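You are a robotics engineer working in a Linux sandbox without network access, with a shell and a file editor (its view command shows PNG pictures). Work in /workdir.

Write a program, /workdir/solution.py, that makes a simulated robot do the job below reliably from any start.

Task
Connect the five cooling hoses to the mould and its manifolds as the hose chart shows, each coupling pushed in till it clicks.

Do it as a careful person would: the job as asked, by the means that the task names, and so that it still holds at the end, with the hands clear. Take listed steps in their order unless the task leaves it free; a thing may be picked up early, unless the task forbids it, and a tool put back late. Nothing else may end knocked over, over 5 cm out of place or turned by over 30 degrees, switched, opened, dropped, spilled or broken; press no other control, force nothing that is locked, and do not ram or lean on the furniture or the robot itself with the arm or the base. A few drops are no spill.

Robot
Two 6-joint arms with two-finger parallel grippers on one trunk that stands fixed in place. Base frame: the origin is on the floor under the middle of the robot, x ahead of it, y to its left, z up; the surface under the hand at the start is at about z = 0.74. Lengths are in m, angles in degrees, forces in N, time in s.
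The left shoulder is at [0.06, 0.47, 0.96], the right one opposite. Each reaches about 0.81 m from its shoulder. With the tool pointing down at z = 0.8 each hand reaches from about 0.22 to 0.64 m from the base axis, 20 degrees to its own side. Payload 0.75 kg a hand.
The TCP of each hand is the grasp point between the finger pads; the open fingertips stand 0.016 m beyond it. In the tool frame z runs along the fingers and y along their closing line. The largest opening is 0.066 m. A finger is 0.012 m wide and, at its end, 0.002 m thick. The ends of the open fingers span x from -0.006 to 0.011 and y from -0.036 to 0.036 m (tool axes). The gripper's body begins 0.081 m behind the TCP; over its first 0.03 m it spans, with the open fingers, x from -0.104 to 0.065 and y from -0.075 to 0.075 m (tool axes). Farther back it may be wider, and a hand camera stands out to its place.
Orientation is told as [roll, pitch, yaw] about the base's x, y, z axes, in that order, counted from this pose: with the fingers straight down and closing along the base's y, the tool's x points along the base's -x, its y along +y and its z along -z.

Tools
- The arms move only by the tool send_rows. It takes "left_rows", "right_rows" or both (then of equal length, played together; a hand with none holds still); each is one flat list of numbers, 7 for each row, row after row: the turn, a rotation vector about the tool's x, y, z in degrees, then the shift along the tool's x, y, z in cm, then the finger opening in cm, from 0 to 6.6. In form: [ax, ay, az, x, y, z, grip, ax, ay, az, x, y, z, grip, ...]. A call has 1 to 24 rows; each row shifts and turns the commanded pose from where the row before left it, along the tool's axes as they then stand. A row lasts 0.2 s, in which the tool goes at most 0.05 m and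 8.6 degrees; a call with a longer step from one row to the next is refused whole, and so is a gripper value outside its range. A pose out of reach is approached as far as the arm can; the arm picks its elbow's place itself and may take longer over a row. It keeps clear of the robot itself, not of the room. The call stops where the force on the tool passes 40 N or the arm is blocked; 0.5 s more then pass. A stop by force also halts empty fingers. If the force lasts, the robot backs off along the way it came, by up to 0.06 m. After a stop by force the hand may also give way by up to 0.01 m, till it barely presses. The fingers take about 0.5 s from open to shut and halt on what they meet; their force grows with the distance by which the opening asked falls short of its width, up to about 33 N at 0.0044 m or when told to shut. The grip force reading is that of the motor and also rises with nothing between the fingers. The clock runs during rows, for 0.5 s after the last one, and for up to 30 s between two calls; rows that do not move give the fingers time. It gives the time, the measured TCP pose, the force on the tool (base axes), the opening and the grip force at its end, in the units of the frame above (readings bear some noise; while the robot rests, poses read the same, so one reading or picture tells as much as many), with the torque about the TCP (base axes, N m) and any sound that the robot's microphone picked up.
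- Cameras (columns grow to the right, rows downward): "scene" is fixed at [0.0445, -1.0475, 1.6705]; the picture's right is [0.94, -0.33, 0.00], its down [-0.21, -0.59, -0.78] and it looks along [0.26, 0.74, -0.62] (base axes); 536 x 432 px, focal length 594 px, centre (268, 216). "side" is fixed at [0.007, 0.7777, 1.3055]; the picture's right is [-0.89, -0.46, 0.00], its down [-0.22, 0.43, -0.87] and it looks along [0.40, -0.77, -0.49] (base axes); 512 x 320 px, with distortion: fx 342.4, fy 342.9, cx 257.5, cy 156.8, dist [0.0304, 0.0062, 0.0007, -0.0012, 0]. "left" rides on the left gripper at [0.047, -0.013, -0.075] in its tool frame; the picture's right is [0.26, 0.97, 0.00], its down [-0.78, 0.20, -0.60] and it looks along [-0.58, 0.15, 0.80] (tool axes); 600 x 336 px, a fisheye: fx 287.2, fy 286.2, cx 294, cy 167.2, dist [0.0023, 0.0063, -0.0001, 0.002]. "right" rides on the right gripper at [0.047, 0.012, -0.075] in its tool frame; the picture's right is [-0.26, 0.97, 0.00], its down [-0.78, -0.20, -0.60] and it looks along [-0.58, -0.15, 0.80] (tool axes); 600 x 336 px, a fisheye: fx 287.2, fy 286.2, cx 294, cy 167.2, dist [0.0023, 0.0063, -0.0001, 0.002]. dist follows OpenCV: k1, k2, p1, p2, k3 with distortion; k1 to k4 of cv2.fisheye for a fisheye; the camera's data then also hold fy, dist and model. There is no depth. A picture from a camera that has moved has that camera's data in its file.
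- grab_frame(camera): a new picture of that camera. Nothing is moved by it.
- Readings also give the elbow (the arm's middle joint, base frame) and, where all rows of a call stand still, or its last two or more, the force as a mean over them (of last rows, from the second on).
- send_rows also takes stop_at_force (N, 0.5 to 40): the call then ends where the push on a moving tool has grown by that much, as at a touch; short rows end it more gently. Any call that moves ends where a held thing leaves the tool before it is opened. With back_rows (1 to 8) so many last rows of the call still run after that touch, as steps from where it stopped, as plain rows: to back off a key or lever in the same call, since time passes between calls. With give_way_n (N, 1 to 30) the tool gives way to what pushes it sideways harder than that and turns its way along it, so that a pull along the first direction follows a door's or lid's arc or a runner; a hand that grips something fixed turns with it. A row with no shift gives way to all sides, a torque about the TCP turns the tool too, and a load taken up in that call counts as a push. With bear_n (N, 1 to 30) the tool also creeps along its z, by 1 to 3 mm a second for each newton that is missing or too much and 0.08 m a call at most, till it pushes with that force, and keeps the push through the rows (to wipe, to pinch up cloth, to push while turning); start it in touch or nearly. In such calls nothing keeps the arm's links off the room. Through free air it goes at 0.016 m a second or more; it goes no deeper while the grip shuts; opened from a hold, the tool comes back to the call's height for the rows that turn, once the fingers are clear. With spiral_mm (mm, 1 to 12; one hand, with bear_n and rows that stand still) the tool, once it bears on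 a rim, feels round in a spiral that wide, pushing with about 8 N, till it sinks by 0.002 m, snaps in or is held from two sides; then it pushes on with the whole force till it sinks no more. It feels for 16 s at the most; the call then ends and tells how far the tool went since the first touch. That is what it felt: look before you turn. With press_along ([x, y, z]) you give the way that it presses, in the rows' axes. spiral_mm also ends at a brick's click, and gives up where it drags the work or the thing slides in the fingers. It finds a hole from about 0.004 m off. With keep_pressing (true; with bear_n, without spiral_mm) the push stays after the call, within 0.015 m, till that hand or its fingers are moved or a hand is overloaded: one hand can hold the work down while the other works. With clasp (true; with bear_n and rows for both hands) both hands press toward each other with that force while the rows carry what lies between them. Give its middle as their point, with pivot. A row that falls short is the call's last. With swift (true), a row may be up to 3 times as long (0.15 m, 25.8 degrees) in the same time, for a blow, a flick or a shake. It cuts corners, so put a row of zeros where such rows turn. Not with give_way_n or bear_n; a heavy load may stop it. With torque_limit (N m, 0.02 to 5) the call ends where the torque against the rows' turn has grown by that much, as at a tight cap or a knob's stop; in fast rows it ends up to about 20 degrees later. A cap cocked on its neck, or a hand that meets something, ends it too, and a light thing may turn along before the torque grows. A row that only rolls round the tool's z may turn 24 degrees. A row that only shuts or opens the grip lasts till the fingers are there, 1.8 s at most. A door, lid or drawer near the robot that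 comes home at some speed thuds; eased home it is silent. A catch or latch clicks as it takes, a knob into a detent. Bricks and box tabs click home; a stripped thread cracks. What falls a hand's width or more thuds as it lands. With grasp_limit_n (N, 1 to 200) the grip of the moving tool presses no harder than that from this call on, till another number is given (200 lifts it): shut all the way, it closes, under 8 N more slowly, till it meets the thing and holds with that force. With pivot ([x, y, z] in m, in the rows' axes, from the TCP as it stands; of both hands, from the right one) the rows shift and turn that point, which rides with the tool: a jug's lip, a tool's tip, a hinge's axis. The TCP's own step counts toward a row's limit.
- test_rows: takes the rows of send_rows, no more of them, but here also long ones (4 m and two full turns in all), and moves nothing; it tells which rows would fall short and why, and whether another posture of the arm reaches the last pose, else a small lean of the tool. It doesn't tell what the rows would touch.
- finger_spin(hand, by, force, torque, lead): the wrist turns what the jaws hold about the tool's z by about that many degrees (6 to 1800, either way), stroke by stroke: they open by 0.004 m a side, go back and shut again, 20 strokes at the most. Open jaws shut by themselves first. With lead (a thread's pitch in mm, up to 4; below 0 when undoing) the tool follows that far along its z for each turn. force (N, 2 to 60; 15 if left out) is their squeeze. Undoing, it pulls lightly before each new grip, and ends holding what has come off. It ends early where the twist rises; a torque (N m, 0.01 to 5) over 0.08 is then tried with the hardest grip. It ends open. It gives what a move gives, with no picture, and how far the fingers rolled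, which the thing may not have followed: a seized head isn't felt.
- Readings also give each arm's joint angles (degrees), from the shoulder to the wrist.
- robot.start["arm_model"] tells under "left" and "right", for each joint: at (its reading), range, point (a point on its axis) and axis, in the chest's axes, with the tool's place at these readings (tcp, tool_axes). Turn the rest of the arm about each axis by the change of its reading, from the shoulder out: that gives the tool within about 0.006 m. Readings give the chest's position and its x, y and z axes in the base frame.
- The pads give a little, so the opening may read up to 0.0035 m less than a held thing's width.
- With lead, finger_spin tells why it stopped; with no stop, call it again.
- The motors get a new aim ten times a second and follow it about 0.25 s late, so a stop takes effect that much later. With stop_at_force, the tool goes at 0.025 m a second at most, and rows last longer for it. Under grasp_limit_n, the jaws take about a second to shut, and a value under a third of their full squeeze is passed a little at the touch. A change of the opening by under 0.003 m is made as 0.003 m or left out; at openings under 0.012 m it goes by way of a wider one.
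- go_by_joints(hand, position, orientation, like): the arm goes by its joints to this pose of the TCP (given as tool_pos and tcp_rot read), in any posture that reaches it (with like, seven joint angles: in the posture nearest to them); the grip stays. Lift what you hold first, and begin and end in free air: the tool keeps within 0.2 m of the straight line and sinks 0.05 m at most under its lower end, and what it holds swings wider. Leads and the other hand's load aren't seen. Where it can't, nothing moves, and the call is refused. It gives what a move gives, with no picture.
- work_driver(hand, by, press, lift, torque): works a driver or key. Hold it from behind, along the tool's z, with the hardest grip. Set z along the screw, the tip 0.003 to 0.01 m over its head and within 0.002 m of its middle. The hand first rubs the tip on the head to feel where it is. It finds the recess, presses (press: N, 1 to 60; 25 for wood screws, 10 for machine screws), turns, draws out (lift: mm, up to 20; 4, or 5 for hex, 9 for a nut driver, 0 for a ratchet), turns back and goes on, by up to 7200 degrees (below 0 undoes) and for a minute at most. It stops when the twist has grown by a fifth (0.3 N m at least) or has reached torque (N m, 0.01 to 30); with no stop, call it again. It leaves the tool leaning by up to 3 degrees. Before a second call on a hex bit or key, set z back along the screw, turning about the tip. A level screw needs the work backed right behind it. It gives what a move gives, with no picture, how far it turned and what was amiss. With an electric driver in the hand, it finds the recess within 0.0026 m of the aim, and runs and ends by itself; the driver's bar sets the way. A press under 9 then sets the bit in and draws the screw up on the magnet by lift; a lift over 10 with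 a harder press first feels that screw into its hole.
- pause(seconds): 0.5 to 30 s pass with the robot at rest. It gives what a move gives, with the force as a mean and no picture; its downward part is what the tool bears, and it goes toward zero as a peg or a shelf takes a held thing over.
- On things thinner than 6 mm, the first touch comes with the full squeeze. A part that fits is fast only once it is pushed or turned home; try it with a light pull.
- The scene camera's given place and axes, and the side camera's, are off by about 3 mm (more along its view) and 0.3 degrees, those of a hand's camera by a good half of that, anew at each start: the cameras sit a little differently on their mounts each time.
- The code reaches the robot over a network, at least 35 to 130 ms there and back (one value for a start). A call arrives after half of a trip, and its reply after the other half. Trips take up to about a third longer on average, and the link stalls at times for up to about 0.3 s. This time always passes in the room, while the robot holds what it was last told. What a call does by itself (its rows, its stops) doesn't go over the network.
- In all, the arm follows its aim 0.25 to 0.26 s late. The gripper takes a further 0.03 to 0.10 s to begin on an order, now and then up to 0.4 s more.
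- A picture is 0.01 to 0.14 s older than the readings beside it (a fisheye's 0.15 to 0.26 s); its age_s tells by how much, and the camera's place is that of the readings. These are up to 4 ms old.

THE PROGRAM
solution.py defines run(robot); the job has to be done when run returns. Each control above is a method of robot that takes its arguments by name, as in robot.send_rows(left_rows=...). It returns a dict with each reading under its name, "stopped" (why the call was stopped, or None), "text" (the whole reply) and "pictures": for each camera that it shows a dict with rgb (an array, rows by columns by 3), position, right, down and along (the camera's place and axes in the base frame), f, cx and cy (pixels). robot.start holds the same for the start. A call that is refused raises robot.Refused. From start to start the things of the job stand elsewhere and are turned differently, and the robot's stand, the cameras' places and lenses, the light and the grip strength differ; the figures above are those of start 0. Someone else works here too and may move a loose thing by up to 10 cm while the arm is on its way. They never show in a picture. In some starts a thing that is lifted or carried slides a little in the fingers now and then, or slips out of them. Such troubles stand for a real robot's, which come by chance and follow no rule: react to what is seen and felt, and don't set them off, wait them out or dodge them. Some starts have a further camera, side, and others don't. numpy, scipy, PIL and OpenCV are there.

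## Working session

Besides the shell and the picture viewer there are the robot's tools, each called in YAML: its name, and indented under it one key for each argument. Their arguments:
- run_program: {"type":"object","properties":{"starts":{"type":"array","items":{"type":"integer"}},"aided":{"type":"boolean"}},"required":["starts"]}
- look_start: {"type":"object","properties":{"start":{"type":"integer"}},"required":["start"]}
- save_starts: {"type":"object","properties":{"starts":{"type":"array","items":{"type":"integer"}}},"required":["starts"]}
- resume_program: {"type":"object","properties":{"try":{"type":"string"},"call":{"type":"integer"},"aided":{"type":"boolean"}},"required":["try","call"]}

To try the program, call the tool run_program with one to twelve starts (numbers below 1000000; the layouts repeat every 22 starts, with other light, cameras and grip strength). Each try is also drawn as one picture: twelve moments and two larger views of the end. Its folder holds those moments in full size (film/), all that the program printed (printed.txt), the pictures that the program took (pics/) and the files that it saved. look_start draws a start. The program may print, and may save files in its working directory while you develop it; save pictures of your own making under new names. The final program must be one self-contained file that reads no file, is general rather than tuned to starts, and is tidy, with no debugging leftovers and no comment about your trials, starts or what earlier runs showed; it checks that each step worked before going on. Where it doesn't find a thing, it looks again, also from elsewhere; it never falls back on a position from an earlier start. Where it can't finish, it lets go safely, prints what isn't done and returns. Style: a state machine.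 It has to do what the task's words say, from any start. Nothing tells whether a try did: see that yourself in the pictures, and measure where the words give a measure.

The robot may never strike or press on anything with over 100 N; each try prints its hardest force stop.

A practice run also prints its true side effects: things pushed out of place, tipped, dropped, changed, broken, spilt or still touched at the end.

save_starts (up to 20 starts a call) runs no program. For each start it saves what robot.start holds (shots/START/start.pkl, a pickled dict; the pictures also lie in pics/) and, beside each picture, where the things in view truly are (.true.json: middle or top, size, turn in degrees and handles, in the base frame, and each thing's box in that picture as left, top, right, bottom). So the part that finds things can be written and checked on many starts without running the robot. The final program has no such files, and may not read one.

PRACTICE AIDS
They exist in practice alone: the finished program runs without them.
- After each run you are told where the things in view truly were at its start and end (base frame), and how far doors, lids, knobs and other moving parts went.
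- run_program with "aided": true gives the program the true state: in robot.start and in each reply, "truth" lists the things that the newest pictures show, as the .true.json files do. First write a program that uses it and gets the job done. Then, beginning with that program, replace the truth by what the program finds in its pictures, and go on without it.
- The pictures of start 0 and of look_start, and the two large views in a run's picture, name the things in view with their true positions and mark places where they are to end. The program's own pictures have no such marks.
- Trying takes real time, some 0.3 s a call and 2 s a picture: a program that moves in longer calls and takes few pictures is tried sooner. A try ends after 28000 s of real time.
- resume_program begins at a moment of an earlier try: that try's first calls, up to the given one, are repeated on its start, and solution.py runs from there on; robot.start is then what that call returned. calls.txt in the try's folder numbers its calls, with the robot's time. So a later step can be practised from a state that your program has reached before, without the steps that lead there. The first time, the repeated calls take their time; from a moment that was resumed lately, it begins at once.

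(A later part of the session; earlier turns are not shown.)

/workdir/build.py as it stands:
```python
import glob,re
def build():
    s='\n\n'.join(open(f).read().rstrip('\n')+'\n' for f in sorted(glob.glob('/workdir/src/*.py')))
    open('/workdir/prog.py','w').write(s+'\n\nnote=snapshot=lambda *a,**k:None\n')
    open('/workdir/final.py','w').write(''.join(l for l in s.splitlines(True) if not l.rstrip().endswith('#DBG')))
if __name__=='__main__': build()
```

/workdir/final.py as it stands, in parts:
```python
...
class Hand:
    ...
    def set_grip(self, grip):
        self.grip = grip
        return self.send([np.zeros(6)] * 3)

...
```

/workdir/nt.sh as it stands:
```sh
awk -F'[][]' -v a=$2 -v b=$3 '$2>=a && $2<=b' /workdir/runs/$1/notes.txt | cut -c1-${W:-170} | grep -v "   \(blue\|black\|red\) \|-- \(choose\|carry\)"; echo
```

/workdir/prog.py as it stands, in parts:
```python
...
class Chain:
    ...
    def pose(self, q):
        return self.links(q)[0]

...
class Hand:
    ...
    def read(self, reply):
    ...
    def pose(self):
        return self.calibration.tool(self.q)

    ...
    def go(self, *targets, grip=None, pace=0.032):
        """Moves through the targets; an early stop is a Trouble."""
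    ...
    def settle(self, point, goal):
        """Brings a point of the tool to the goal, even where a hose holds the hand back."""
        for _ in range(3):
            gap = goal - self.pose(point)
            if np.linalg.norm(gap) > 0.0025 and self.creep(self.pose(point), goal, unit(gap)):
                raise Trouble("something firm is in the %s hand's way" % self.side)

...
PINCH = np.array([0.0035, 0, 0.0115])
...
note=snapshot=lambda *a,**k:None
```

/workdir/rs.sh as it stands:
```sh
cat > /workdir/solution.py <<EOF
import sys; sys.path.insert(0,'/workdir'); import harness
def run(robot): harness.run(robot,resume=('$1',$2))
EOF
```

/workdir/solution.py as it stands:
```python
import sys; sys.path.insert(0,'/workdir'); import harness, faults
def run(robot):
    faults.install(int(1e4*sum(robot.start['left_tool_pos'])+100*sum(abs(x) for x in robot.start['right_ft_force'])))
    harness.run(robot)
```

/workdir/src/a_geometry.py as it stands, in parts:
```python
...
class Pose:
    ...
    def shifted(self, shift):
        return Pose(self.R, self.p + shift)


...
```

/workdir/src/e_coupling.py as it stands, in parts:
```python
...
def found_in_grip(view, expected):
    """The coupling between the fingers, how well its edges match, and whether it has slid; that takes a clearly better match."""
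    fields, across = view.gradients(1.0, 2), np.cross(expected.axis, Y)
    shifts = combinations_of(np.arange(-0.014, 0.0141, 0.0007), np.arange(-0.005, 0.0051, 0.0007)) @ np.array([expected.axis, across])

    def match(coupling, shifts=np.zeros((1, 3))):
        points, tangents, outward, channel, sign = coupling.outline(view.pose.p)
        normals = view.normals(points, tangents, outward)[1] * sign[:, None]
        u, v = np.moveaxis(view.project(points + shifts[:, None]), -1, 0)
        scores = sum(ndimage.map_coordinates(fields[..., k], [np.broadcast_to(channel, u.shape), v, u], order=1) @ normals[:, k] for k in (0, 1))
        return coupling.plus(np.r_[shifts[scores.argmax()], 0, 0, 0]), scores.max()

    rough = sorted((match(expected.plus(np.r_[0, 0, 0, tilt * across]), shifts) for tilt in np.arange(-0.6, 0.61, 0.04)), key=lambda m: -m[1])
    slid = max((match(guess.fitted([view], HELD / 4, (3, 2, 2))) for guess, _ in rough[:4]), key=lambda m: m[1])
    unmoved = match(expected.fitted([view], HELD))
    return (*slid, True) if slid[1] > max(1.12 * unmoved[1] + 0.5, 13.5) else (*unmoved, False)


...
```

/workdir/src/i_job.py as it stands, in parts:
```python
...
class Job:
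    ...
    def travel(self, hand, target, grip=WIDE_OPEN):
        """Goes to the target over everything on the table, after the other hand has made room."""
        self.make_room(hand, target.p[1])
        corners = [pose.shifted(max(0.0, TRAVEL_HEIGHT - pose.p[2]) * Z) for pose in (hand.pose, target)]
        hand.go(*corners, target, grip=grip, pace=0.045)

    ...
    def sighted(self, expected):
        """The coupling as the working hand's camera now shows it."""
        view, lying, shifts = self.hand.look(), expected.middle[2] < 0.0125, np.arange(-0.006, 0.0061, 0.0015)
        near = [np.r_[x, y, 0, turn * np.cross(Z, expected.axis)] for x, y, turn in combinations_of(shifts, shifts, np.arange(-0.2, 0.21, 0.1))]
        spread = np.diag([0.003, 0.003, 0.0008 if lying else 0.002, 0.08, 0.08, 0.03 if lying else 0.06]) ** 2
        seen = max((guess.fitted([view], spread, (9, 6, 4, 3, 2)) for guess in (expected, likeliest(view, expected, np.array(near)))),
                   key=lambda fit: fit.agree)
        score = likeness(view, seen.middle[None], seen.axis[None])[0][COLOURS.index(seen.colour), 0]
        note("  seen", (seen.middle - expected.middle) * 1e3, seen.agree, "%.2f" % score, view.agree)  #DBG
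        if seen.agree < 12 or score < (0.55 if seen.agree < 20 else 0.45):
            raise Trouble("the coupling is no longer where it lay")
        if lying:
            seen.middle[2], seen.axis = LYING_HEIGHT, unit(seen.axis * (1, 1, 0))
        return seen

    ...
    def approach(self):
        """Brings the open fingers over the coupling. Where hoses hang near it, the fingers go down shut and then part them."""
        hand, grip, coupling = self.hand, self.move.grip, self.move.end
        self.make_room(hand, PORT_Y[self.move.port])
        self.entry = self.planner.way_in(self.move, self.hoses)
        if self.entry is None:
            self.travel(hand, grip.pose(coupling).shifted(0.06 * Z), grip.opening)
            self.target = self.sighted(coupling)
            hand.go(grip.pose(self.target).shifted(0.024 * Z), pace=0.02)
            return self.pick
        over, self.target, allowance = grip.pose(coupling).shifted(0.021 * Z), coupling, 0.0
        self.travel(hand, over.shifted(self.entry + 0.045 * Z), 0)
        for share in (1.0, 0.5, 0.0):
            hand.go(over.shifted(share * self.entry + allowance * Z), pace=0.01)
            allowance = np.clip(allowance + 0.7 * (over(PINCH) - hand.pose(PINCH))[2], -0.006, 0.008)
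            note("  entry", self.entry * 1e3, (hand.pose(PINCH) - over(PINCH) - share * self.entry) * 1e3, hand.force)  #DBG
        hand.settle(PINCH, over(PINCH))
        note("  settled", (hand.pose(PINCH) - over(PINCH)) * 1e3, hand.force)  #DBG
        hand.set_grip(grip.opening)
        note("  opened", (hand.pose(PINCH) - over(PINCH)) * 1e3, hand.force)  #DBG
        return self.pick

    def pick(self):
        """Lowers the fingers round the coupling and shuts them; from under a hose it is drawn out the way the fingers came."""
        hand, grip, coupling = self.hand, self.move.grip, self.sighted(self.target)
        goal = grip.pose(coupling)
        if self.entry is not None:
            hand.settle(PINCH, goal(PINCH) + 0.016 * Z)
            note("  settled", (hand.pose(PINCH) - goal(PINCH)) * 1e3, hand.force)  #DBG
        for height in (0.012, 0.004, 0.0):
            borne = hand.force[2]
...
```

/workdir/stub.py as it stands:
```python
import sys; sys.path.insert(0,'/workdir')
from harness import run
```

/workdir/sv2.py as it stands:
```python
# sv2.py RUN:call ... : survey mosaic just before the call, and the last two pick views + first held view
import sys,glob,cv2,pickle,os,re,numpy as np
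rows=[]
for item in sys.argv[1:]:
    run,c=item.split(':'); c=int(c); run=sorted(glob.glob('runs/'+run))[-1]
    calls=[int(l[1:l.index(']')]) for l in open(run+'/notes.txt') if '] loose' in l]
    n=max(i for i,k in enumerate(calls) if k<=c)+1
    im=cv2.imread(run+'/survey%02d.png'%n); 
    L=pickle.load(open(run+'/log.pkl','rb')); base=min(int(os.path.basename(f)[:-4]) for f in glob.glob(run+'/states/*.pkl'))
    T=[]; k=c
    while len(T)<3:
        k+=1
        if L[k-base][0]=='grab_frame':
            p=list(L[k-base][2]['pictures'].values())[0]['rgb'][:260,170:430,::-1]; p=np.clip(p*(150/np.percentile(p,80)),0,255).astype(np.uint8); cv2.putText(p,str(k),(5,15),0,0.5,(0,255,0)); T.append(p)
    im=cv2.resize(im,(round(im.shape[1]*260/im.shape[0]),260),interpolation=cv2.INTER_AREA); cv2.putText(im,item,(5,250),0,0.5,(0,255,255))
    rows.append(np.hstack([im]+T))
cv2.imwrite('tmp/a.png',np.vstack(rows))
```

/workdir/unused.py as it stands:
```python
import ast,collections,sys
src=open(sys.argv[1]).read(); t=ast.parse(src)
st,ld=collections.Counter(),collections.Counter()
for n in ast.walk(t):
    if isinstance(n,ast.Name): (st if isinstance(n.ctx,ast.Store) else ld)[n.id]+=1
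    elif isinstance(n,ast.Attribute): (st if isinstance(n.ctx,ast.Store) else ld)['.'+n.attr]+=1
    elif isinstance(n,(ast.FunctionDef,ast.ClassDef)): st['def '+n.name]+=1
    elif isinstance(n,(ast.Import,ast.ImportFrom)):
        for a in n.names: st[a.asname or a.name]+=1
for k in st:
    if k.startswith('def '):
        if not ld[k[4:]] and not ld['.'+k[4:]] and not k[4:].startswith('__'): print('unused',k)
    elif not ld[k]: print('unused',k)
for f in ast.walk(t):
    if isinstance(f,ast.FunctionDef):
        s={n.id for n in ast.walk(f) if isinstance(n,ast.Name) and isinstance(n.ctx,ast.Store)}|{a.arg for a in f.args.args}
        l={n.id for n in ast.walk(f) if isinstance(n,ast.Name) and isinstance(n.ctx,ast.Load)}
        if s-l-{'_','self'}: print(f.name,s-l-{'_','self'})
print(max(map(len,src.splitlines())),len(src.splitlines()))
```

```bash
cd /workdir; python3 - <<'E'
def sub(f,a,b):
    s=open('src/'+f).read(); assert s.count(a)==1,(f,a,s.count(a)); open('src/'+f,'w').write(s.replace(a,b))
sub('e_coupling.py','''    return (*slid, True) if slid[1] > max(1.12 * unmoved[1] + 0.5, 13.5) else (*unmoved, False)''','''    clearly_better = max(1.12 * unmoved[1] + 0.5, np.clip(1.35 * unmoved[1], 13.5, 19))
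    return (*slid, True) if slid[1] > clearly_better else (*unmoved, False)''')
E
W=200 ./nt.sh 034_start135 725 770 | grep -v "tip\|press"; W=200 ./nt.sh 034_start137 615 660| grep -v "tip\|press";  W=200 ./nt.sh 034_start138 995 1060| grep -v "tip\|press"; rm -f tmp/a.png; python3 sv2.py 034_start135:742 034_start137:629 034_start138:1006 034_start138:1025
```

```text
[725] PRINT Setback: TEST drop carry 0.11
[725] -- recover
[725] -- let_go
[727] -- survey
[736] loose red(-121,-2,9|45|0.87) red(-66,-140,9|10|0.80)
[736] plan 1.43 red(-121,-2)>4 red(-66,-140)>6
[736] move left red [-121.1   -1.9    8. ] 4 {'lean': 25, 'roll': 0, 'place': -0.006, 'opening': 0.034} roll 0 cost 0.98 None
[736] -- approach
[738]   entry [ 0. -8.  0.] [-0.4  1.9 -6. ] [ 1.  -0.9  3.2]
[739]   entry [ 0. -8.  0.] [-1.3  3.5 -8.6] [  9.5 -17.   -6.6]
[740]   entry [ 0. -8.  0.] [0.8 0.2 8.2] [  9.9 -16.7  -5.4]
[743]   settled [-0.4  0.4 -3. ] [ 4.2 -8.3 -0.2]
[744]   opened [-0.2  2.2 -5.5] [ 3.9 -6.1 -0.9]
[744] -- pick
[745]   seen [0. 0. 0.] 0 0.10 0
[745] PRINT Setback: the coupling is no longer where it lay
[745] -- recover
[745] -- let_go
[747] -- survey
[758] loose red(-141,17,7|68|0.92) red(-64,-140,8|11|0.81)
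[758] plan 1.51 red(-141,17)>4 red(-64,-140)>6
[758] move left red [-141.5   17.5    8. ] 4 {'lean': 17, 'roll': 0, 'place': -0.006, 'opening': 0.034} roll -8 cost 1.03 None
[758] -- approach
[761]   entry [-10. -16.   0.] [ 0.3  2.7 -3.8] [-5.4  8.9  3.9]
[762]   entry [-10. -16.   0.] [ 0.2  1.1 -2.4] [  8.7 -16.2  -5.9]
[763]   entry [-10. -16.   0.] [ 0.3 -0.7  4.2] [  8.9 -14.2  -4.9]
[764]   settled [ 0.6 -0.9  1.8] [  9.3 -15.1  -4.7]
[765]   opened [0.3 0.2 0.1] [ 10.1 -15.7  -5.2]
[765] -- pick
[766]   seen [ 1.1  4.1 -0.1] 37 0.94 45
[767]   settled [-0.5 -0.8 15.6] [ 10.4 -15.5  -5.4]
[768]   down [ 0.4 -1.  15.3] [  7.9 -14.1  -3.5]
[769]   down [ 1.8 -3.1 12.8] [ 3.4 -6.   0.7]
[770]   down [ 2.6 -2.4  6. ] [ 1.1 -0.8  3. ]

[626] loose bla(-54,168,8|-19|0.86) bla(-87,51,9|-22|0.78) blu(-121,203,9|-14|0.62)
[626] plan 4.18 blu(-121,203)>1 bla(-87,51)>5 bla(-54,168)>2
[626] move left blue [-120.5  202.9    8. ] 1 {'lean': 17, 'roll': 0, 'place': -0.006, 'opening': 0.034} roll 0 cost 2.83 None
[626] -- approach
[628]   entry [-20.  24.   0.] [-1.2 -0.3 -1.8] [ 0.9 -1.2  4.1]
[629]   entry [-20.  24.   0.] [-0.4  0.1 -0.3] [-4.9  5.9  2.2]
[630]   entry [-20.  24.   0.] [ 0.4  0.5 -0. ] [-5.4  7.6  1.5]
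[630]   settled [ 0.4  0.5 -0. ] [-5.4  7.6  1.5]
[631]   opened [ 0.9  1.  -0. ] [-1.5  1.6  0.1]
[631] -- pick
[632]   seen [ 0.5 -2.4  0.1] 5 0.24 0
[632] PRINT Setback: the coupling is no longer where it lay
[632] -- recover
[632] -- let_go
[634] -- survey
[646] loose bla(-54,167,8|-13|0.85) bla(-87,50,9|-20|0.83) blu(-113,193,10|-13|0.75)
[646] plan 4.48 bla(-87,50)>5 blu(-113,193)>1 bla(-54,167)>2
[646] move right black [-86.6  50.4   8. ] 5 {'lean': 25, 'roll': 8, 'place': -0.006, 'opening': 0.0235} roll 0 cost 1.48 None
[646] -- approach
[648]   entry [0. 0. 0.] [-1.4 -1.2 -5.3] [-5.  -4.9  8.8]
[649]   entry [0. 0. 0.] [-1.3 -2.  -5.3] [ 2.8  5.2 -4.8]
[650]   entry [0. 0. 0.] [-1.4 -2.8  0.8] [ 0.4  0.3 -5.9]
[653]   settled [1.4 2.2 4.3] [4.7 7.3 1. ]
[654]   opened [1.4 1.7 4.4] [-2.7 -5.   0.2]
[654] -- pick
[655]   seen [ 3.5 -0.2 -0.3] 33 0.95 49
[657]   settled [ 1.3 -1.  14.5] [4.5 7.2 2.3]
[658]   down [ 1.9 -1.1 13.9] [-0.3  1.3  3.7]
[659]   down [ 3.1 -1.2  7.8] [2.9 3.5 5.8]
[660]   down [ 0.4 -0.3  3.2] [-2.7 -4.3 10.5]

[1002] loose red(-73,-42,10|15|0.79)
[1002] plan 1.93 red(-73,-42)>4
[1002] move left red [-72.9 -41.6   8. ] 4 {'lean': 25, 'roll': -8, 'place': -0.006, 'opening': 0.0235} roll 0 cost 1.89 None
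[1002] -- approach
[1005]   entry [0. 0. 0.] [ -1.9   4.5 -16.2] [ 1.  -1.   3.8]
[1006]   entry [0. 0. 0.] [ -6.    6.5 -12.5] [ 10.2 -15.2  -5.3]
[1007]   entry [0. 0. 0.] [-1.8  1.9  5.7] [ 2.2 -4.3 -6.4]
[1010]   settled [ 0.3 -1.3  0.9] [ 1.9 -2.5  2.3]
[1011]   opened [ 1.  -0.9  0.8] [-0.8  1.1  2.5]
[1011] -- pick
[1012]   seen [ 4.1 -6.8  0.2] 18 0.49 53
[1012] PRINT Setback: the coupling is no longer where it lay
[1012] -- recover
[1012] -- let_go
[1014] -- survey
[1022] loose red(-72,-49,9|11|0.79)
[1022] plan 3.39 red(-72,-49)>4
[1022] move left red [-71.9 -48.6   8. ] 4 {'lean': 31, 'roll': -8, 'place': -0.01, 'opening': 0.034} roll 0 cost 3.36 None
[1022] -- approach
[1025]   entry [0. 8. 0.] [-0.1  1.5 -2.3] [-6.2 10.1  4.2]
[1026]   entry [0. 8. 0.] [ 2.6  1.5 -1.5] [-5.6  9.1  3.7]
[1027]   entry [0. 8. 0.] [ 0.2 -2.   2.6] [-5.   9.   2.5]
[1030]   settled [-1.   0.3 -2.5] [ 1.  -2.2  0.9]
[1031]   opened [-0.6  1.9 -4.3] [ 1.8 -4.7  0.6]
[1031] -- pick
[1032]   seen [0.7 0.5 0.1] 2 0.10 56
[1032] PRINT Setback: the coupling is no longer where it lay
[1032] -- recover
[1032] -- let_go
[1034] -- survey
[1042] loose red(-82,-17,9|30|0.83)
[1042] plan 1.21 red(-82,-17)>4
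[1042] move left red [-81.9 -16.7   8. ] 4 {'lean': 25, 'roll': -8, 'place': -0.006, 'opening': 0.034} roll 0 cost 1.17 None
[1042] -- approach
[1045]   entry [0. 0. 0.] [ 1.1  3.  -0.1] [-4.6  6.8  4. ]
[1046]   entry [0. 0. 0.] [ 1.2 -0.  -1.2] [-7.4 11.9  2.9]
[1047]   entry [0. 0. 0.] [-0.7  1.8 -2.6] [ 7.4 -9.2 -6.5]
[1050]   settled [ 0.3 -1.9  4.5] [ 2.4 -4.6 -0.5]
[1051]   opened [ 0.3 -2.6  3.6] [ 5.6 -9.  -1.9]
[1051] -- pick
[1052]   seen [1.1 2.8 0.1] 18 0.75 65
[1054]   settled [-1.2  0.5 14.5] [ 5.1 -6.5 -2.7]
[1055]   down [-0.7  0.3 14.6] [-2.2  3.2  0. ]
[1056]   down [ 0.7 -1.3 10.1] [-6.6 10.3  4. ]
[1057]   down [ 1.4 -2.1  3.7] [-6.5  7.2  6.4]
[1058]   shut 0.0147 [ 2.6 -2.3  2.4]
[1059]   taken [-0.5  0.  14.3] [-0.906  0.     0.423]
[1060] -- aim
```

View /workdir/tmp/a.png

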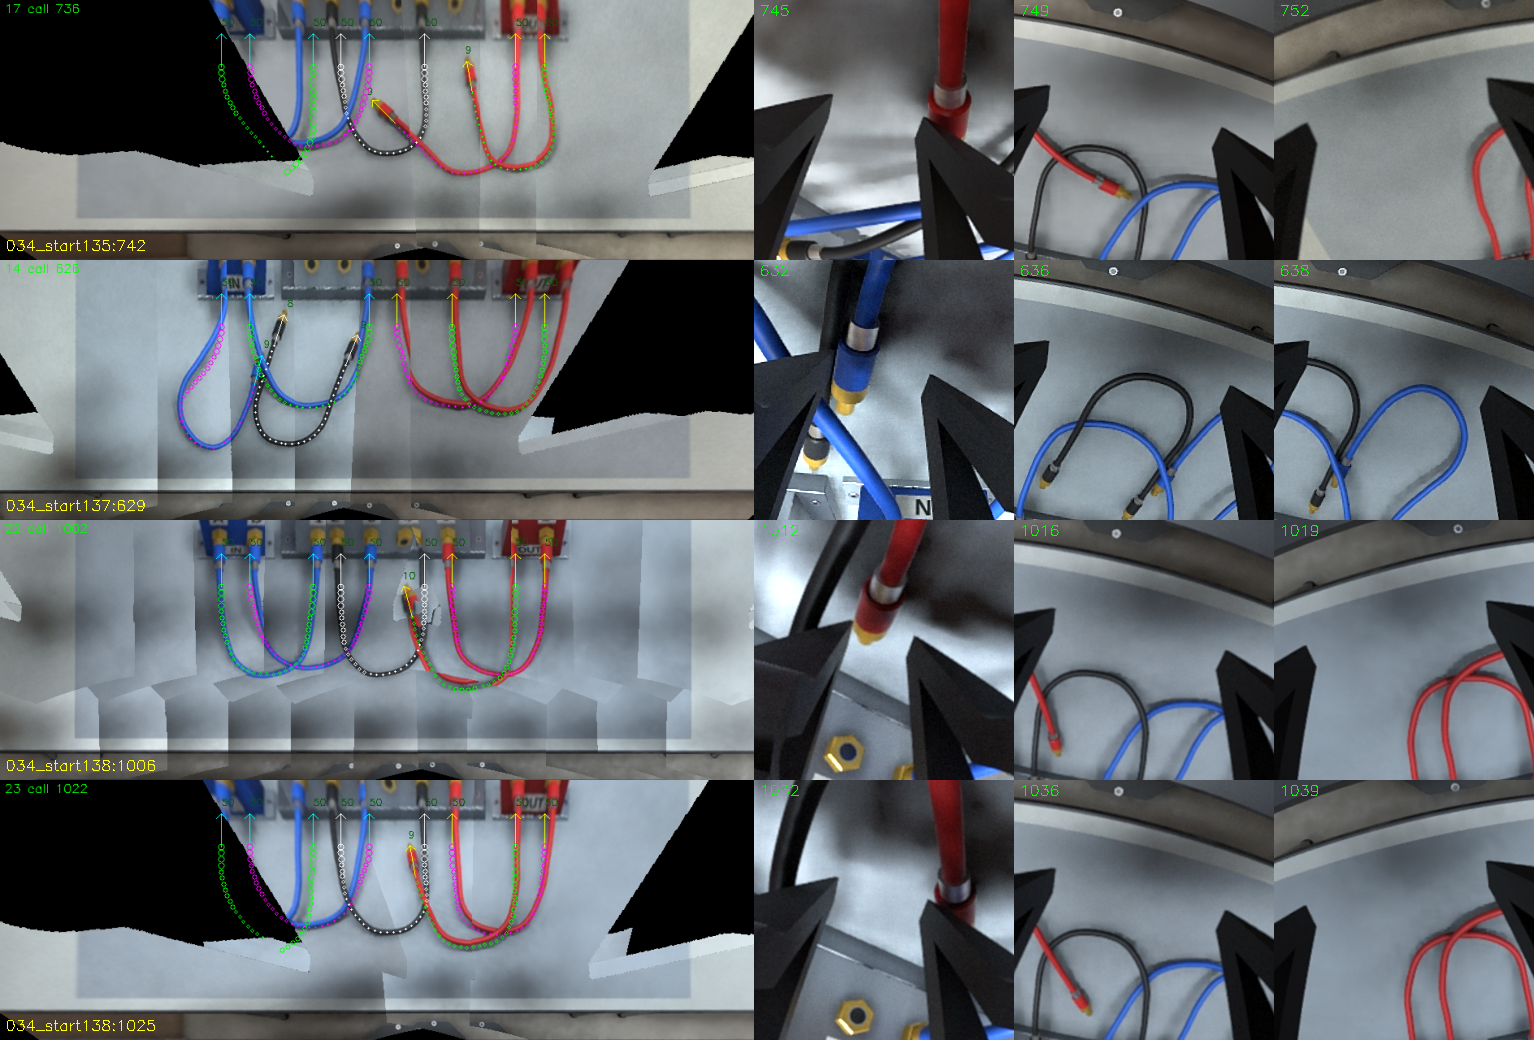

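```bash
cd /workdir; python3 - <<'E'
def sub(f,a,b):
    s=open('src/'+f).read(); assert s.count(a)==1,(f,a,s.count(a)); open('src/'+f,'w').write(s.replace(a,b))
s=open('src/i_job.py').read()
a=s.index("        over, self.target, allowance = ")
b=s.index("        hand.settle(PINCH, over(PINCH))")
s=s[:a]+'''        self.target, allowance = coupling, 0.0
        over = grip.pose(coupling).shifted(np.interp(coupling.middle[0], (-0.15, -0.1), (0.021, 0.027)) * Z)
        self.travel(hand, over.shifted(self.entry + 0.04 * Z), 0)
        for height in (0.015, 0.0):
            hand.settle(PINCH, over(PINCH) + self.entry + height * Z)
            note("  lower", self.entry * 1e3, (hand.pose(PINCH) - over(PINCH) - self.entry) * 1e3, hand.force)  #DBG
        for share in (0.5, 0.0) if self.entry.any() else ():
            hand.go(over.shifted(share * self.entry + allowance * Z), pace=0.01)
            allowance = np.clip(allowance + 0.5 * (over(PINCH) - hand.pose(PINCH))[2], -0.005, 0.005)
            note("  entry", self.entry * 1e3, (hand.pose(PINCH) - over(PINCH) - share * self.entry) * 1e3, hand.force)  #DBG
'''+s[b:]
open('src/i_job.py','w').write(s)
sub('i_job.py','np.arange(-0.006, 0.0061, 0.0015)','np.arange(-0.012, 0.0121, 0.0015)')
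E
python3 build.py; python3 - <<'E'
import numpy as np,itertools
print(np.arange(-0.04, 0.021, 0.01), np.arange(-0.048, 0.049, 0.008), np.arange(-0.048, 0.049, 0.008)[6])
E
```

```text
[-4.0000000e-02 -3.0000000e-02 -2.0000000e-02 -1.0000000e-02
  6.9388939e-18  1.0000000e-02  2.0000000e-02] [-0.048 -0.04  -0.032 -0.024 -0.016 -0.008  0.     0.008  0.016  0.024
  0.032  0.04   0.048] 0.0
```

```bash
cd /workdir; sed -i 's/if self.entry.any() else/if np.linalg.norm(self.entry) > 0.004 else/' src/i_job.py; python3 build.py; ./rs.sh 034_start135 736
```

```text
(no output)
```

resume_program:
  try: "034_start135"
  call: 736

```text
start 135: the program ran to its end; ended at 1162 s after 107 calls; force stops 0; side effects: none; picture: runs/035_start135/film.png
truly, at the start (base frame, m): blue hose middle [0.458, 0.494, 0.745]; blue coupling middle [0.579, 0.529, 0.748], turned -102.0 degrees; blue coupling middle [0.554, 0.412, 0.748], turned -102.0 degrees; blue hose middle [0.314, 0.288, 0.745]; blue coupling middle [0.44, 0.278, 0.748], turned -123.0 degrees; blue coupling middle [0.375, 0.177, 0.748], turned -123.0 degrees; black hose middle [0.351, 0.057, 0.745]; black coupling middle [0.464, 0.115, 0.748], turned -91.0 degrees; black coupling middle [0.461, -0.004, 0.748], turned -91.0 degrees; red hose middle [0.296, -0.033, 0.748]; red coupling middle [0.399, 0.04, 0.748], turned -79.0 degrees; red coupling middle [0.414, -0.071, 0.748], turned -80.0 degrees; red hose middle [0.322, -0.234, 0.745]; red coupling middle [0.448, -0.248, 0.748], turned -124.0 degrees; red coupling middle [0.381, -0.347, 0.748], turned -124.0 degrees
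truly, at the end (base frame, m): blue hose middle [0.405, 0.237, 0.774]; blue coupling middle [0.513, 0.312, 0.79], turned -91.0 degrees; blue coupling middle [0.513, 0.162, 0.79], turned -90.0 degrees; blue hose middle [0.409, 0.169, 0.772]; blue coupling middle [0.513, 0.265, 0.79], turned -90.0 degrees; blue coupling middle [0.513, 0.073, 0.79], turned -90.0 degrees; black hose middle [0.406, 0.049, 0.767]; black coupling middle [0.513, 0.117, 0.79], turned -90.0 degrees; black coupling middle [0.513, -0.018, 0.79], turned -89.0 degrees; red hose middle [0.409, -0.069, 0.773]; red coupling middle [0.513, 0.027, 0.79], turned -90.0 degrees; red coupling middle [0.513, -0.165, 0.79], turned -90.0 degrees; red hose middle [0.404, -0.137, 0.774]; red coupling middle [0.513, -0.063, 0.79], turned -90.0 degrees; red coupling middle [0.513, -0.212, 0.79], turned -90.0 degrees
[843] All five hoses are connected.
real 72 s
```

```bash
cd /workdir; ./rs.sh 034_start137 626
```

```text
(no output)
```

resume_program:
  try: "034_start137"
  call: 626

```text
start 137: the program ran to its end; ended at 1172 s after 250 calls; force stops 1, the hardest at 40 N; side effects: none; picture: runs/036_start137/film.png
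truly, at the start (base frame, m): blue hose middle [0.271, 0.231, 0.745]; blue coupling middle [0.385, 0.27, 0.748], turned -100.0 degrees; blue coupling middle [0.379, 0.176, 0.748], turned -88.0 degrees; blue hose middle [0.301, 0.021, 0.745]; blue coupling middle [0.416, 0.072, 0.748], turned -94.0 degrees; blue coupling middle [0.409, -0.045, 0.748], turned -93.0 degrees; black hose middle [0.351, 0.1, 0.748]; black coupling middle [0.483, 0.12, 0.748], turned -104.0 degrees; black coupling middle [0.429, 0.007, 0.748], turned -109.0 degrees; red hose middle [0.316, -0.218, 0.745]; red coupling middle [0.418, -0.143, 0.748], turned -82.0 degrees; red coupling middle [0.435, -0.262, 0.748], turned -82.0 degrees; red hose middle [0.371, -0.438, 0.745]; red coupling middle [0.489, -0.391, 0.748], turned -97.0 degrees; red coupling middle [0.475, -0.51, 0.748], turned -97.0 degrees
truly, at the end (base frame, m): blue hose middle [0.405, 0.137, 0.771]; blue coupling middle [0.513, 0.212, 0.79], turned -90.0 degrees; blue coupling middle [0.513, 0.063, 0.79], turned -90.0 degrees; blue hose middle [0.408, 0.068, 0.774]; blue coupling middle [0.513, 0.165, 0.79], turned -90.0 degrees; blue coupling middle [0.513, -0.027, 0.789], turned -90.0 degrees; black hose middle [0.404, -0.051, 0.771]; black coupling middle [0.513, 0.018, 0.79], turned -90.0 degrees; black coupling middle [0.513, -0.117, 0.79], turned -90.0 degrees; red hose middle [0.409, -0.167, 0.77]; red coupling middle [0.513, -0.072, 0.789], turned -90.0 degrees; red coupling middle [0.513, -0.265, 0.79], turned -90.0 degrees; red hose middle [0.405, -0.237, 0.771]; red coupling middle [0.513, -0.162, 0.79], turned -90.0 degrees; red coupling middle [0.513, -0.312, 0.79], turned -89.0 degrees
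[638] Setback: the fingers did not close on one coupling
[876] All five hoses are connected.
real 174 s
```

```bash
cd /workdir; ./rs.sh 034_start138 1002
```

```text
(no output)
```

resume_program:
  try: "034_start138"
  call: 1002

```text
start 138: the program ran to its end; ended at 1558 s after 124 calls; force stops 3, the hardest at 40 N; side effects: none; picture: runs/037_start138/film.png
truly, at the start (base frame, m): blue hose middle [0.466, 0.471, 0.745]; blue coupling middle [0.59, 0.497, 0.748], turned -107.0 degrees; blue coupling middle [0.556, 0.382, 0.748], turned -107.0 degrees; blue hose middle [0.354, 0.141, 0.745]; blue coupling middle [0.468, 0.195, 0.748], turned -92.0 degrees; blue coupling middle [0.463, 0.075, 0.748], turned -94.0 degrees; black hose middle [0.35, 0.107, 0.748]; black coupling middle [0.472, 0.12, 0.748], turned -114.0 degrees; black coupling middle [0.432, 0.007, 0.748], turned -114.0 degrees; red hose middle [0.342, -0.075, 0.745]; red coupling middle [0.467, -0.055, 0.748], turned -109.0 degrees; red coupling middle [0.427, -0.168, 0.748], turned -109.0 degrees; red hose middle [0.44, -0.304, 0.745]; red coupling middle [0.566, -0.304, 0.748], turned -118.0 degrees; red coupling middle [0.509, -0.41, 0.748], turned -118.0 degrees
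truly, at the end (base frame, m): blue hose middle [0.405, 0.238, 0.773]; blue coupling middle [0.513, 0.312, 0.79], turned -90.0 degrees; blue coupling middle [0.513, 0.163, 0.79], turned -90.0 degrees; blue hose middle [0.409, 0.169, 0.77]; blue coupling middle [0.513, 0.265, 0.79], turned -90.0 degrees; blue coupling middle [0.513, 0.073, 0.79], turned -91.0 degrees; black hose middle [0.404, 0.05, 0.771]; black coupling middle [0.513, 0.118, 0.79], turned -90.0 degrees; black coupling middle [0.513, -0.018, 0.789], turned -89.0 degrees; red hose middle [0.406, -0.137, 0.768]; red coupling middle [0.513, -0.062, 0.79], turned -90.0 degrees; red coupling middle [0.513, -0.212, 0.789], turned -90.0 degrees; red hose middle [0.408, -0.068, 0.775]; red coupling middle [0.513, 0.028, 0.79], turned -90.0 degrees; red coupling middle [0.513, -0.165, 0.79], turned -90.0 degrees
[1011] Setback: the coupling is no longer where it lay
[1126] All five hoses are connected.
real 87 s
```

```bash
cd /workdir; cat > pk.sh <<'E'
for r in "$@"; do echo $r; ./nt.sh $r 0 3000 | grep -v "press\|tip\|seat \|held\|^.[0-9]*. --\|loose\|plan\|taken"; done
E
chmod +x pk.sh; ./pk.sh 035_start135 036_start137 037_start138
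```

```text
035_start135
[736] move left red [-121.1   -1.9    8. ] 4 {'lean': 25, 'roll': 0, 'place': -0.006, 'opening': 0.034} roll 0 cost 0.98 None
[739]   lower [ 0. -8.  0.] [ 0.6 -0.1 13.5] [-9.5 14.9  1.9]
[741]   lower [ 0. -8.  0.] [ 0.9 -0.5 -0.6] [-4.4  6.5  3.4]
[742]   entry [ 0. -8.  0.] [ -0.4   2.2 -10.2] [ 10.6 -19.1  -6. ]
[743]   entry [ 0. -8.  0.] [1.4 1.1 4.8] [  9.7 -17.4  -5.9]
[746]   settled [ 1.  -1.6  1.7] [ 4.2 -7.9  0.7]
[747]   opened [ 0.7 -1.4  0.9] [ 5.1 -8.4  0.1]
[748]   seen [-5.1  8.7 -0. ] 19 0.83 86
[750]   settled [-1.1  1.1 14.7] [ 6.1 -9.9 -7. ]
[751]   down [-1.   0.5 15.4] [-1.1  4.1 -4.1]
[752]   down [ 1.7 -3.5 16.4] [-6.5 11.3  4. ]
[753]   down [ 2.3 -5.7  3.8] [ 0.3 -0.6  3.7]
[754]   shut 0.0145 [ 2.5 -5.3  3.3]
[793] move right red [ -53.1 -133.7    8. ] 6 {'lean': 25, 'roll': 0, 'place': -0.006, 'opening': 0.034} roll 0 cost 0.33 None
[795]   seen [ 2.7  0.1 -0.1] 29 0.98 0
[797]   seen [-0.3  0.1 -0.1] 37 0.90 30
[798]   down [-2.4 -2.2 11. ] [-3.3 -4.1  3.3]
[799]   down [-2.7 -2.3  1.2] [-7.  -8.3  4.2]
[800]   down [-2.3 -1.8  0.9] [-8.1 -8.3  5.7]
[801]   shut 0.0144 [-2.1 -1.4  0.6]
[843] PRINT All five hoses are connected.

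036_start137
[626] move left blue [-120.5  202.9    8. ] 1 {'lean': 17, 'roll': 0, 'place': -0.006, 'opening': 0.034} roll 0 cost 2.83 None
[628]   lower [-20.  24.   0.] [ 0.7 -0.6 14. ] [-0.4 -1.2  4.2]
[629]   lower [-20.  24.   0.] [ 0.8 -0.3  0.1] [ 0.1 -1.4  4. ]
[630]   entry [-20.  24.   0.] [ 0.6 -1.1 -0.7] [-6.   6.7  1.5]
[631]   entry [-20.  24.   0.] [-1.3 -1.3 -1. ] [-5.6  6.4  2.8]
[631]   settled [-1.3 -1.3 -1. ] [-5.6  6.4  2.8]
[632]   opened [-0.8 -0.8 -1. ] [-1.2  1.7  0. ]
[633]   seen [ 5.7 -7.3  0.2] 38 0.97 0
[634]   settled [ 0.8 -0.5 17.1] [-5.9  6.4  3. ]
[635]   down [ 1.4 -0.4 13.8] [-2.1  1.8  4.5]
[636]   down [ 1.9 -0.6  4.8] [-1.8  1.9  5.2]
[637]   down [ 2.5 -1.1  1. ] [ 0.4 -0.5  6.2]
[638]   shut 0.0213 [ 2.1 -2.3  0.5]
[638] PRINT Setback: the fingers did not close on one coupling
[652] move right black [-86.6  49.7   8. ] 5 {'lean': 25, 'roll': 8, 'place': -0.006, 'opening': 0.0235} roll 0 cost 1.43 None
[654]   lower [0. 0. 0.] [-0.4 -1.9 15.3] [1.1 1.8 3.6]
[656]   lower [0. 0. 0.] [ 1.6  0.6 -0.2] [ -9.4 -16.5   2.2]
[656]   settled [ 1.6  0.6 -0.2] [ -9.4 -16.5   2.2]
[657]   opened [ 2.   0.2 -0.1] [ 4.8  7.7 -0.6]
[658]   seen [ 1.8 -1.1 -0.2] 28 0.96 52
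[660]   settled [-0.3  0.8 14.2] [3.2 7.4 2.5]
[661]   down [-0.   0.6 13.6] [3.9 6.4 3.2]
[662]   down [1.3 0.8 7.5] [2.3 3.2 5.5]
[663]   down [1.1 0.  2.4] [2.  3.3 7.3]
[664]   shut 0.0144 [1.2 0.4 1.9]
[767] move left black [-69.7 135.7   8. ] 2 {'lean': 25, 'roll': 0, 'place': -0.006, 'opening': 0.034} roll -8 cost 0.94 None
[769]   seen [-0.   0.6 -0.1] 39 0.96 71
[771]   seen [0.1 0.  0. ] 42 0.96 50
[772]   down [-2.2  2.5  9.9] [-7.5 10.4  3.9]
[773]   down [-1.   1.1  3.4] [-7.9 10.   5.5]
[774]   down [0.2 0.4 0.4] [-7.8  9.3  3.5]
[775]   shut 0.0144 [ 1.5 -0.5  0.5]
[814] move left blue [-98.4 176.6   8. ] 1 {'lean': 25, 'roll': 0, 'place': -0.006, 'opening': 0.034} roll 0 cost 1.33 None
[818]   lower [ 0. -8.  0.] [ 1.  -1.3 14.7] [-5.6  8.5  1.6]
[820]   lower [ 0. -8.  0.] [ 1.5 -1.4  1.1] [ 1.5 -1.2  3.7]
[821]   entry [ 0. -8.  0.] [-0.7  4.1 -3. ] [ 7.  -7.1 -6.4]
[822]   entry [ 0. -8.  0.] [0.5 3.3 0.8] [ 6.2 -8.2 -5.7]
[825]   settled [ 1.3 -2.1  5. ] [-4.5  7.1  1.4]
[826]   opened [ 1.1 -2.3  5. ] [-1.9  2.5  0.1]
[827]   seen [ 0.9 -0.2  0.3] 45 0.99 0
[830]   settled [ 1.7  2.  14.7] [ 3.1 -3.5  3. ]
[831]   down [ 2.   2.1 13.8] [1.8 0.3 5.8]
[832]   down [1.7 3.1 4.4] [-0.3  2.9  6.7]
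[833]   down [0.5 1.8 0.6] [-3.3  6.1  8.7]
[834]   shut 0.0144 [-0.1  0.1  0.5]
[876] PRINT All five hoses are connected.

037_start138
[1002] move left red [-72.9 -41.6   8. ] 4 {'lean': 25, 'roll': -8, 'place': -0.006, 'opening': 0.0235} roll 0 cost 1.89 None
[1007]   lower [0. 0. 0.] [-0.3  1.4 13.2] [-5.  10.2  0.4]
[1009]   lower [0. 0. 0.] [ 0.4 -0.6  0.4] [-2.4  4.   3.8]
[1009]   settled [ 0.4 -0.6  0.4] [-2.4  4.   3.8]
[1010]   opened [ 0.4 -0.1 -1.9] [-6.4  9.9  2.9]
[1011]   seen [ 2.9  0.2 -0.1] 18 0.49 46
[1011] PRINT Setback: the coupling is no longer where it lay
[1021] move left red [-77.3 -42.3  13.2] 4 {'lean': 31, 'roll': -8, 'place': -0.006, 'opening': 0.0235} roll 0 cost 2.48 None
[1026]   lower [0. 0. 0.] [ 1.6 -1.3 14.5] [ 3.3 -5.8  1.2]
[1028]   lower [0. 0. 0.] [-0.9 -0.6 -0.7] [ 1.8 -1.7  2.9]
[1028]   settled [-0.9 -0.6 -0.7] [ 1.8 -1.7  2.9]
[1029]   opened [-1.9 -0.4 -2.3] [ 2.1 -3.   2.8]
[1030]   seen [ 1.4  0.  -0.8] 35 0.72 49
[1031]   settled [-0.5  1.  15.5] [-3.3  5.6  1.5]
[1032]   down [-1.   1.7 11.2] [-6.5  8.8  4. ]
[1033]   down [-0.3  0.7  4.7] [-6.2  7.9  4.6]
[1034]   down [0.8 0.7 0.8] [-7.8 10.6  4.5]
[1035]   shut 0.0144 [ 0.8 -1.3  1. ]
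[1087] move left red [-24.1 -22.5  50. ] 4 {'lean': 31, 'roll': 0, 'place': -0.006, 'opening': 0.034} roll 0 cost 0.93 None
[1090]   seen [ 0.7 -0.2 -0.2] 28 0.75 197
[1092]   seen [ 0.2 -0.3 -0.1] 32 0.75 0
[1093]   down [ 1.7 -1.1 11.8] [0.  0.1 3.8]
[1094]   down [ 1.2 -0.8  4.4] [ 0.1 -1.6  3.6]
[1095]   down [ 0.2 -0.2 -0.6] [-0.6 -0.7  3.2]
[1096]   shut 0.0145 [ 0.4 -0.4 -0.9]
[1126] PRINT All five hoses are connected.
```

```bash
cd /workdir; python3 - <<'E'
s=open('src/i_job.py').read()
a=s.index("        self.target, allowance = coupling, 0.0")
b=s.index("    def pick(self):")
print(s[a:b])
s=s[:a]+'''        self.target = coupling
        over = grip.pose(coupling).shifted(np.interp(coupling.middle[0], (-0.15, -0.1), (0.021, 0.027)) * Z)
        self.travel(hand, over.shifted(self.entry + 0.04 * Z), 0)
        for height in (0.015, 0.0):
            hand.settle(PINCH, over(PINCH) + self.entry + height * Z)
            note("  lower", self.entry * 1e3, (hand.pose(PINCH) - over(PINCH) - self.entry) * 1e3, hand.force)  #DBG
        if np.linalg.norm(self.entry) > 0.004:
            hand.go(over.shifted(self.entry / 2 + 0.003 * Z), pace=0.01)
            note("  entry", (hand.pose(PINCH) - over(PINCH) - self.entry / 2) * 1e3, hand.force)  #DBG
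            hand.go(over, pace=0.01)
            note("  entry", (hand.pose(PINCH) - over(PINCH)) * 1e3, hand.force)  #DBG
            hand.settle(PINCH, over(PINCH))
        hand.set_grip(grip.opening)
        note("  opened", (hand.pose(PINCH) - over(PINCH)) * 1e3, hand.force)  #DBG
        return self.pick

'''+s[b:]
open('src/i_job.py','w').write(s)
E
python3 build.py; python3 unused.py final.py | tail -1; cp stub.py solution.py; W=150 ./nt.sh 037_start138 1036 1126 | grep -v "tip\|seat " | head -70
```

```text
        self.target, allowance = coupling, 0.0
        over = grip.pose(coupling).shifted(np.interp(coupling.middle[0], (-0.15, -0.1), (0.021, 0.027)) * Z)
        self.travel(hand, over.shifted(self.entry + 0.04 * Z), 0)
        for height in (0.015, 0.0):
            hand.settle(PINCH, over(PINCH) + self.entry + height * Z)
            note("  lower", self.entry * 1e3, (hand.pose(PINCH) - over(PINCH) - self.entry) * 1e3, hand.force)  #DBG
        for share in (0.5, 0.0) if np.linalg.norm(self.entry) > 0.004 else ():
            hand.go(over.shifted(share * self.entry + allowance * Z), pace=0.01)
            allowance = np.clip(allowance + 0.5 * (over(PINCH) - hand.pose(PINCH))[2], -0.005, 0.005)
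            note("  entry", self.entry * 1e3, (hand.pose(PINCH) - over(PINCH) - share * self.entry) * 1e3, hand.force)  #DBG
        hand.settle(PINCH, over(PINCH))
        note("  settled", (hand.pose(PINCH) - over(PINCH)) * 1e3, hand.force)  #DBG
        hand.set_grip(grip.opening)
        note("  opened", (hand.pose(PINCH) - over(PINCH)) * 1e3, hand.force)  #DBG
        return self.pick


156 1727
[1036]   taken [-1.4  0.  14.3] [-0.857 -0.     0.516]
[1037] -- aim
[1038]   held [-5.4  0.1 19.4] [-0.929 -0.002  0.371] 27.8 SLID
[1041]   held [-5.4  0.  19.4] [-0.93  -0.005  0.367] 26.7 
[1044]   held [-5.7  0.1 19.7] [-0.934 -0.008  0.356] 26.0 
[1047] -- push
[1048]   press 4/0.0 [1.8 0.7 0.3] [-12.1   9.5   0.2]   b0.0 [-0.4  0.3]
[1049]   press 8/0.0 [3.1 0.1 0.1] [-4.8 -7.4  1.3]   b0.0 [-0.5  0.5]
[1050]   press 12/0.0 [ 5.1  0.1 -0.3] [-16.5   4.7   1.2]   b0.0 [-0.6  0.3]
[1051]   press 16/2.4 [9.3 0.8 1.8] [-14.   -1.8   2.5]   b0.0 [0.  0.1]
[1052]   press 18/4.5 [10.  -0.2  1.8] [-25.8  12.4   1.7]   b0.0 [0.  0.1]
[1053]   press 18/4.5 [11.2 -0.2 -0.4] [-23.5   8.4   2.8]   b0.4 [ 0.  -0.3]
[1054]   press 19/4.5 [11.8 -0.2 -0.3] [-24.5  10.9   2.7]   b0.8 [ 0.6 -0.2]
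[1055]   press 19/4.5 [13.5 -0.4 -1.3] [-10.7  -6.3   3.1]   b1.2 [0.7 0.1]
[1056]   press 21/7.0 [18.2 -0.   1.2] [ -6.1 -10.1  -1.8] snap  b1.2 [0.3 0.5]
[1057]   press 18/5.0 [18.8 -0.5  0.6] [-27.1  15.1   0.2]   b0.0 [-0.1 -0.4]
[1058]   press 9/0.0 [18.9 -0.4  0.3] [-21.4  12.3   3.8]   b0.0 [ 0.  -0.5]
[1059]   press 0/0.0 [18.4 -0.3 -0.8] [  8.6 -11.6   4.3]   b0.0 [ 0.4 -0.1]
[1060]   press -6/-0.0 [18.  -0.2 -0.3] [ 4.5  3.4 -2.6]   b0.0 [0.2 0.4]
[1061]   press 0/0.0 [18.1 -0.3 -0.5] [-5.6  6.5  1.9]   b0.0 [0.  0.2]
[1061] -- let_go
[1063] -- survey
[1063] -- inspect
[1079] -- survey
[1087] loose 
[1087] move left red [-24.1 -22.5  50. ] 4 {'lean': 31, 'roll': 0, 'place': -0.006, 'opening': 0.034} roll 0 cost 0.93 None
[1087] -- approach
[1090]   seen [ 0.7 -0.2 -0.2] 28 0.75 197
[1091] -- pick
[1092]   seen [ 0.2 -0.3 -0.1] 32 0.75 0
[1093]   down [ 1.7 -1.1 11.8] [0.  0.1 3.8]
[1094]   down [ 1.2 -0.8  4.4] [ 0.1 -1.6  3.6]
[1095]   down [ 0.2 -0.2 -0.6] [-0.6 -0.7  3.2]
[1096]   shut 0.0145 [ 0.4 -0.4 -0.9]
[1096]   taken [-2.2  0.  12.8] [-0.854 -0.     0.52 ]
[1096] -- push
[1097]   press 4/0.0 [14.1 -0.5 -1.1] [-7.5  2.3  3.2]   b0.0 [ 0.7 -1.9]
[1098]   press 8/0.0 [14.2 -0.4 -1.1] [-9.5 -1.9  0.5]   b0.0 [ 0.9 -1.8]
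[1099]   press 12/0.0 [14.6 -0.5 -1.3] [ -6.7 -12.7   1.2]   b0.0 [ 0.7 -0.8]
[1100]   press 16/2.8 [16.  -0.3 -1.2] [-12.3  -6.6   1.1]   b0.0 [0.3 0.3]
[1101]   press 18/5.0 [16.1 -0.4 -1. ] [-19.6   3.2   1.9]   b0.0 [-0.1  0.3]
[1102]   press 20/7.5 [16.7 -0.4 -0.4] [-27.2  13.    0.1]   b0.0 [-0.2  0.4]
[1103]   press 20/7.5 [16.8 -0.4 -0.5] [-22.5   5.6   1.3]   b0.4 [-0.1  0.4]
[1104]   press 22/9.9 [16.9 -0.4 -0.5] [-23.5   7.6   2.5]   b0.4 [0.1 0.4]
[1105]   press 24/12.0 [16.9 -0.5 -0.5] [-34.3  19.9   1.6]   b0.4 [0.1 0.4]
[1106]   press 25/12.0 [17.3 -0.8 -0.3] [-22.2   4.3   3.8]   b0.8 [0.1 0.4]
[1107]   press 27/14.3 [17.3 -0.8 -0.3] [-29.1  12.9   1.2]   b0.8 [0.  0.4]
[1108]   press 27/14.3 [16.8 -0.7  0.2] [ 0.9 -1.7  1.2]  stopped in row 2 (left hand): the force on the tool passed its limit at 40 N (the readings a
[1109]   press 0/0.0 [16.8 -0.7  0.3] [-4.9  7.2  0.6]   b0.0 [-0.2  0.5]
[1110]   press -6/-0.0 [16.4 -0.8  0.5] [ 14.2 -11.3  -1.9]   b0.0 [-0.6  0.2]
[1111]   press 0/0.0 [16.4 -0.8  0.4] [-0.3  2.1 -1.4]   b0.0 [-0.6 -0. ]
[1111] -- let_go
[1113] -- survey
[1113] -- inspect
[1124] -- finish
[1126] PRINT All five hoses are connected.
```

```bash
cd /workdir; cp final.py solution.py; cp final.py final_v4.py; rm -rf src_v4; cp -r src src_v4; grep -c "note(\|DBG\|snapshot" solution.py
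```

```text
0
```

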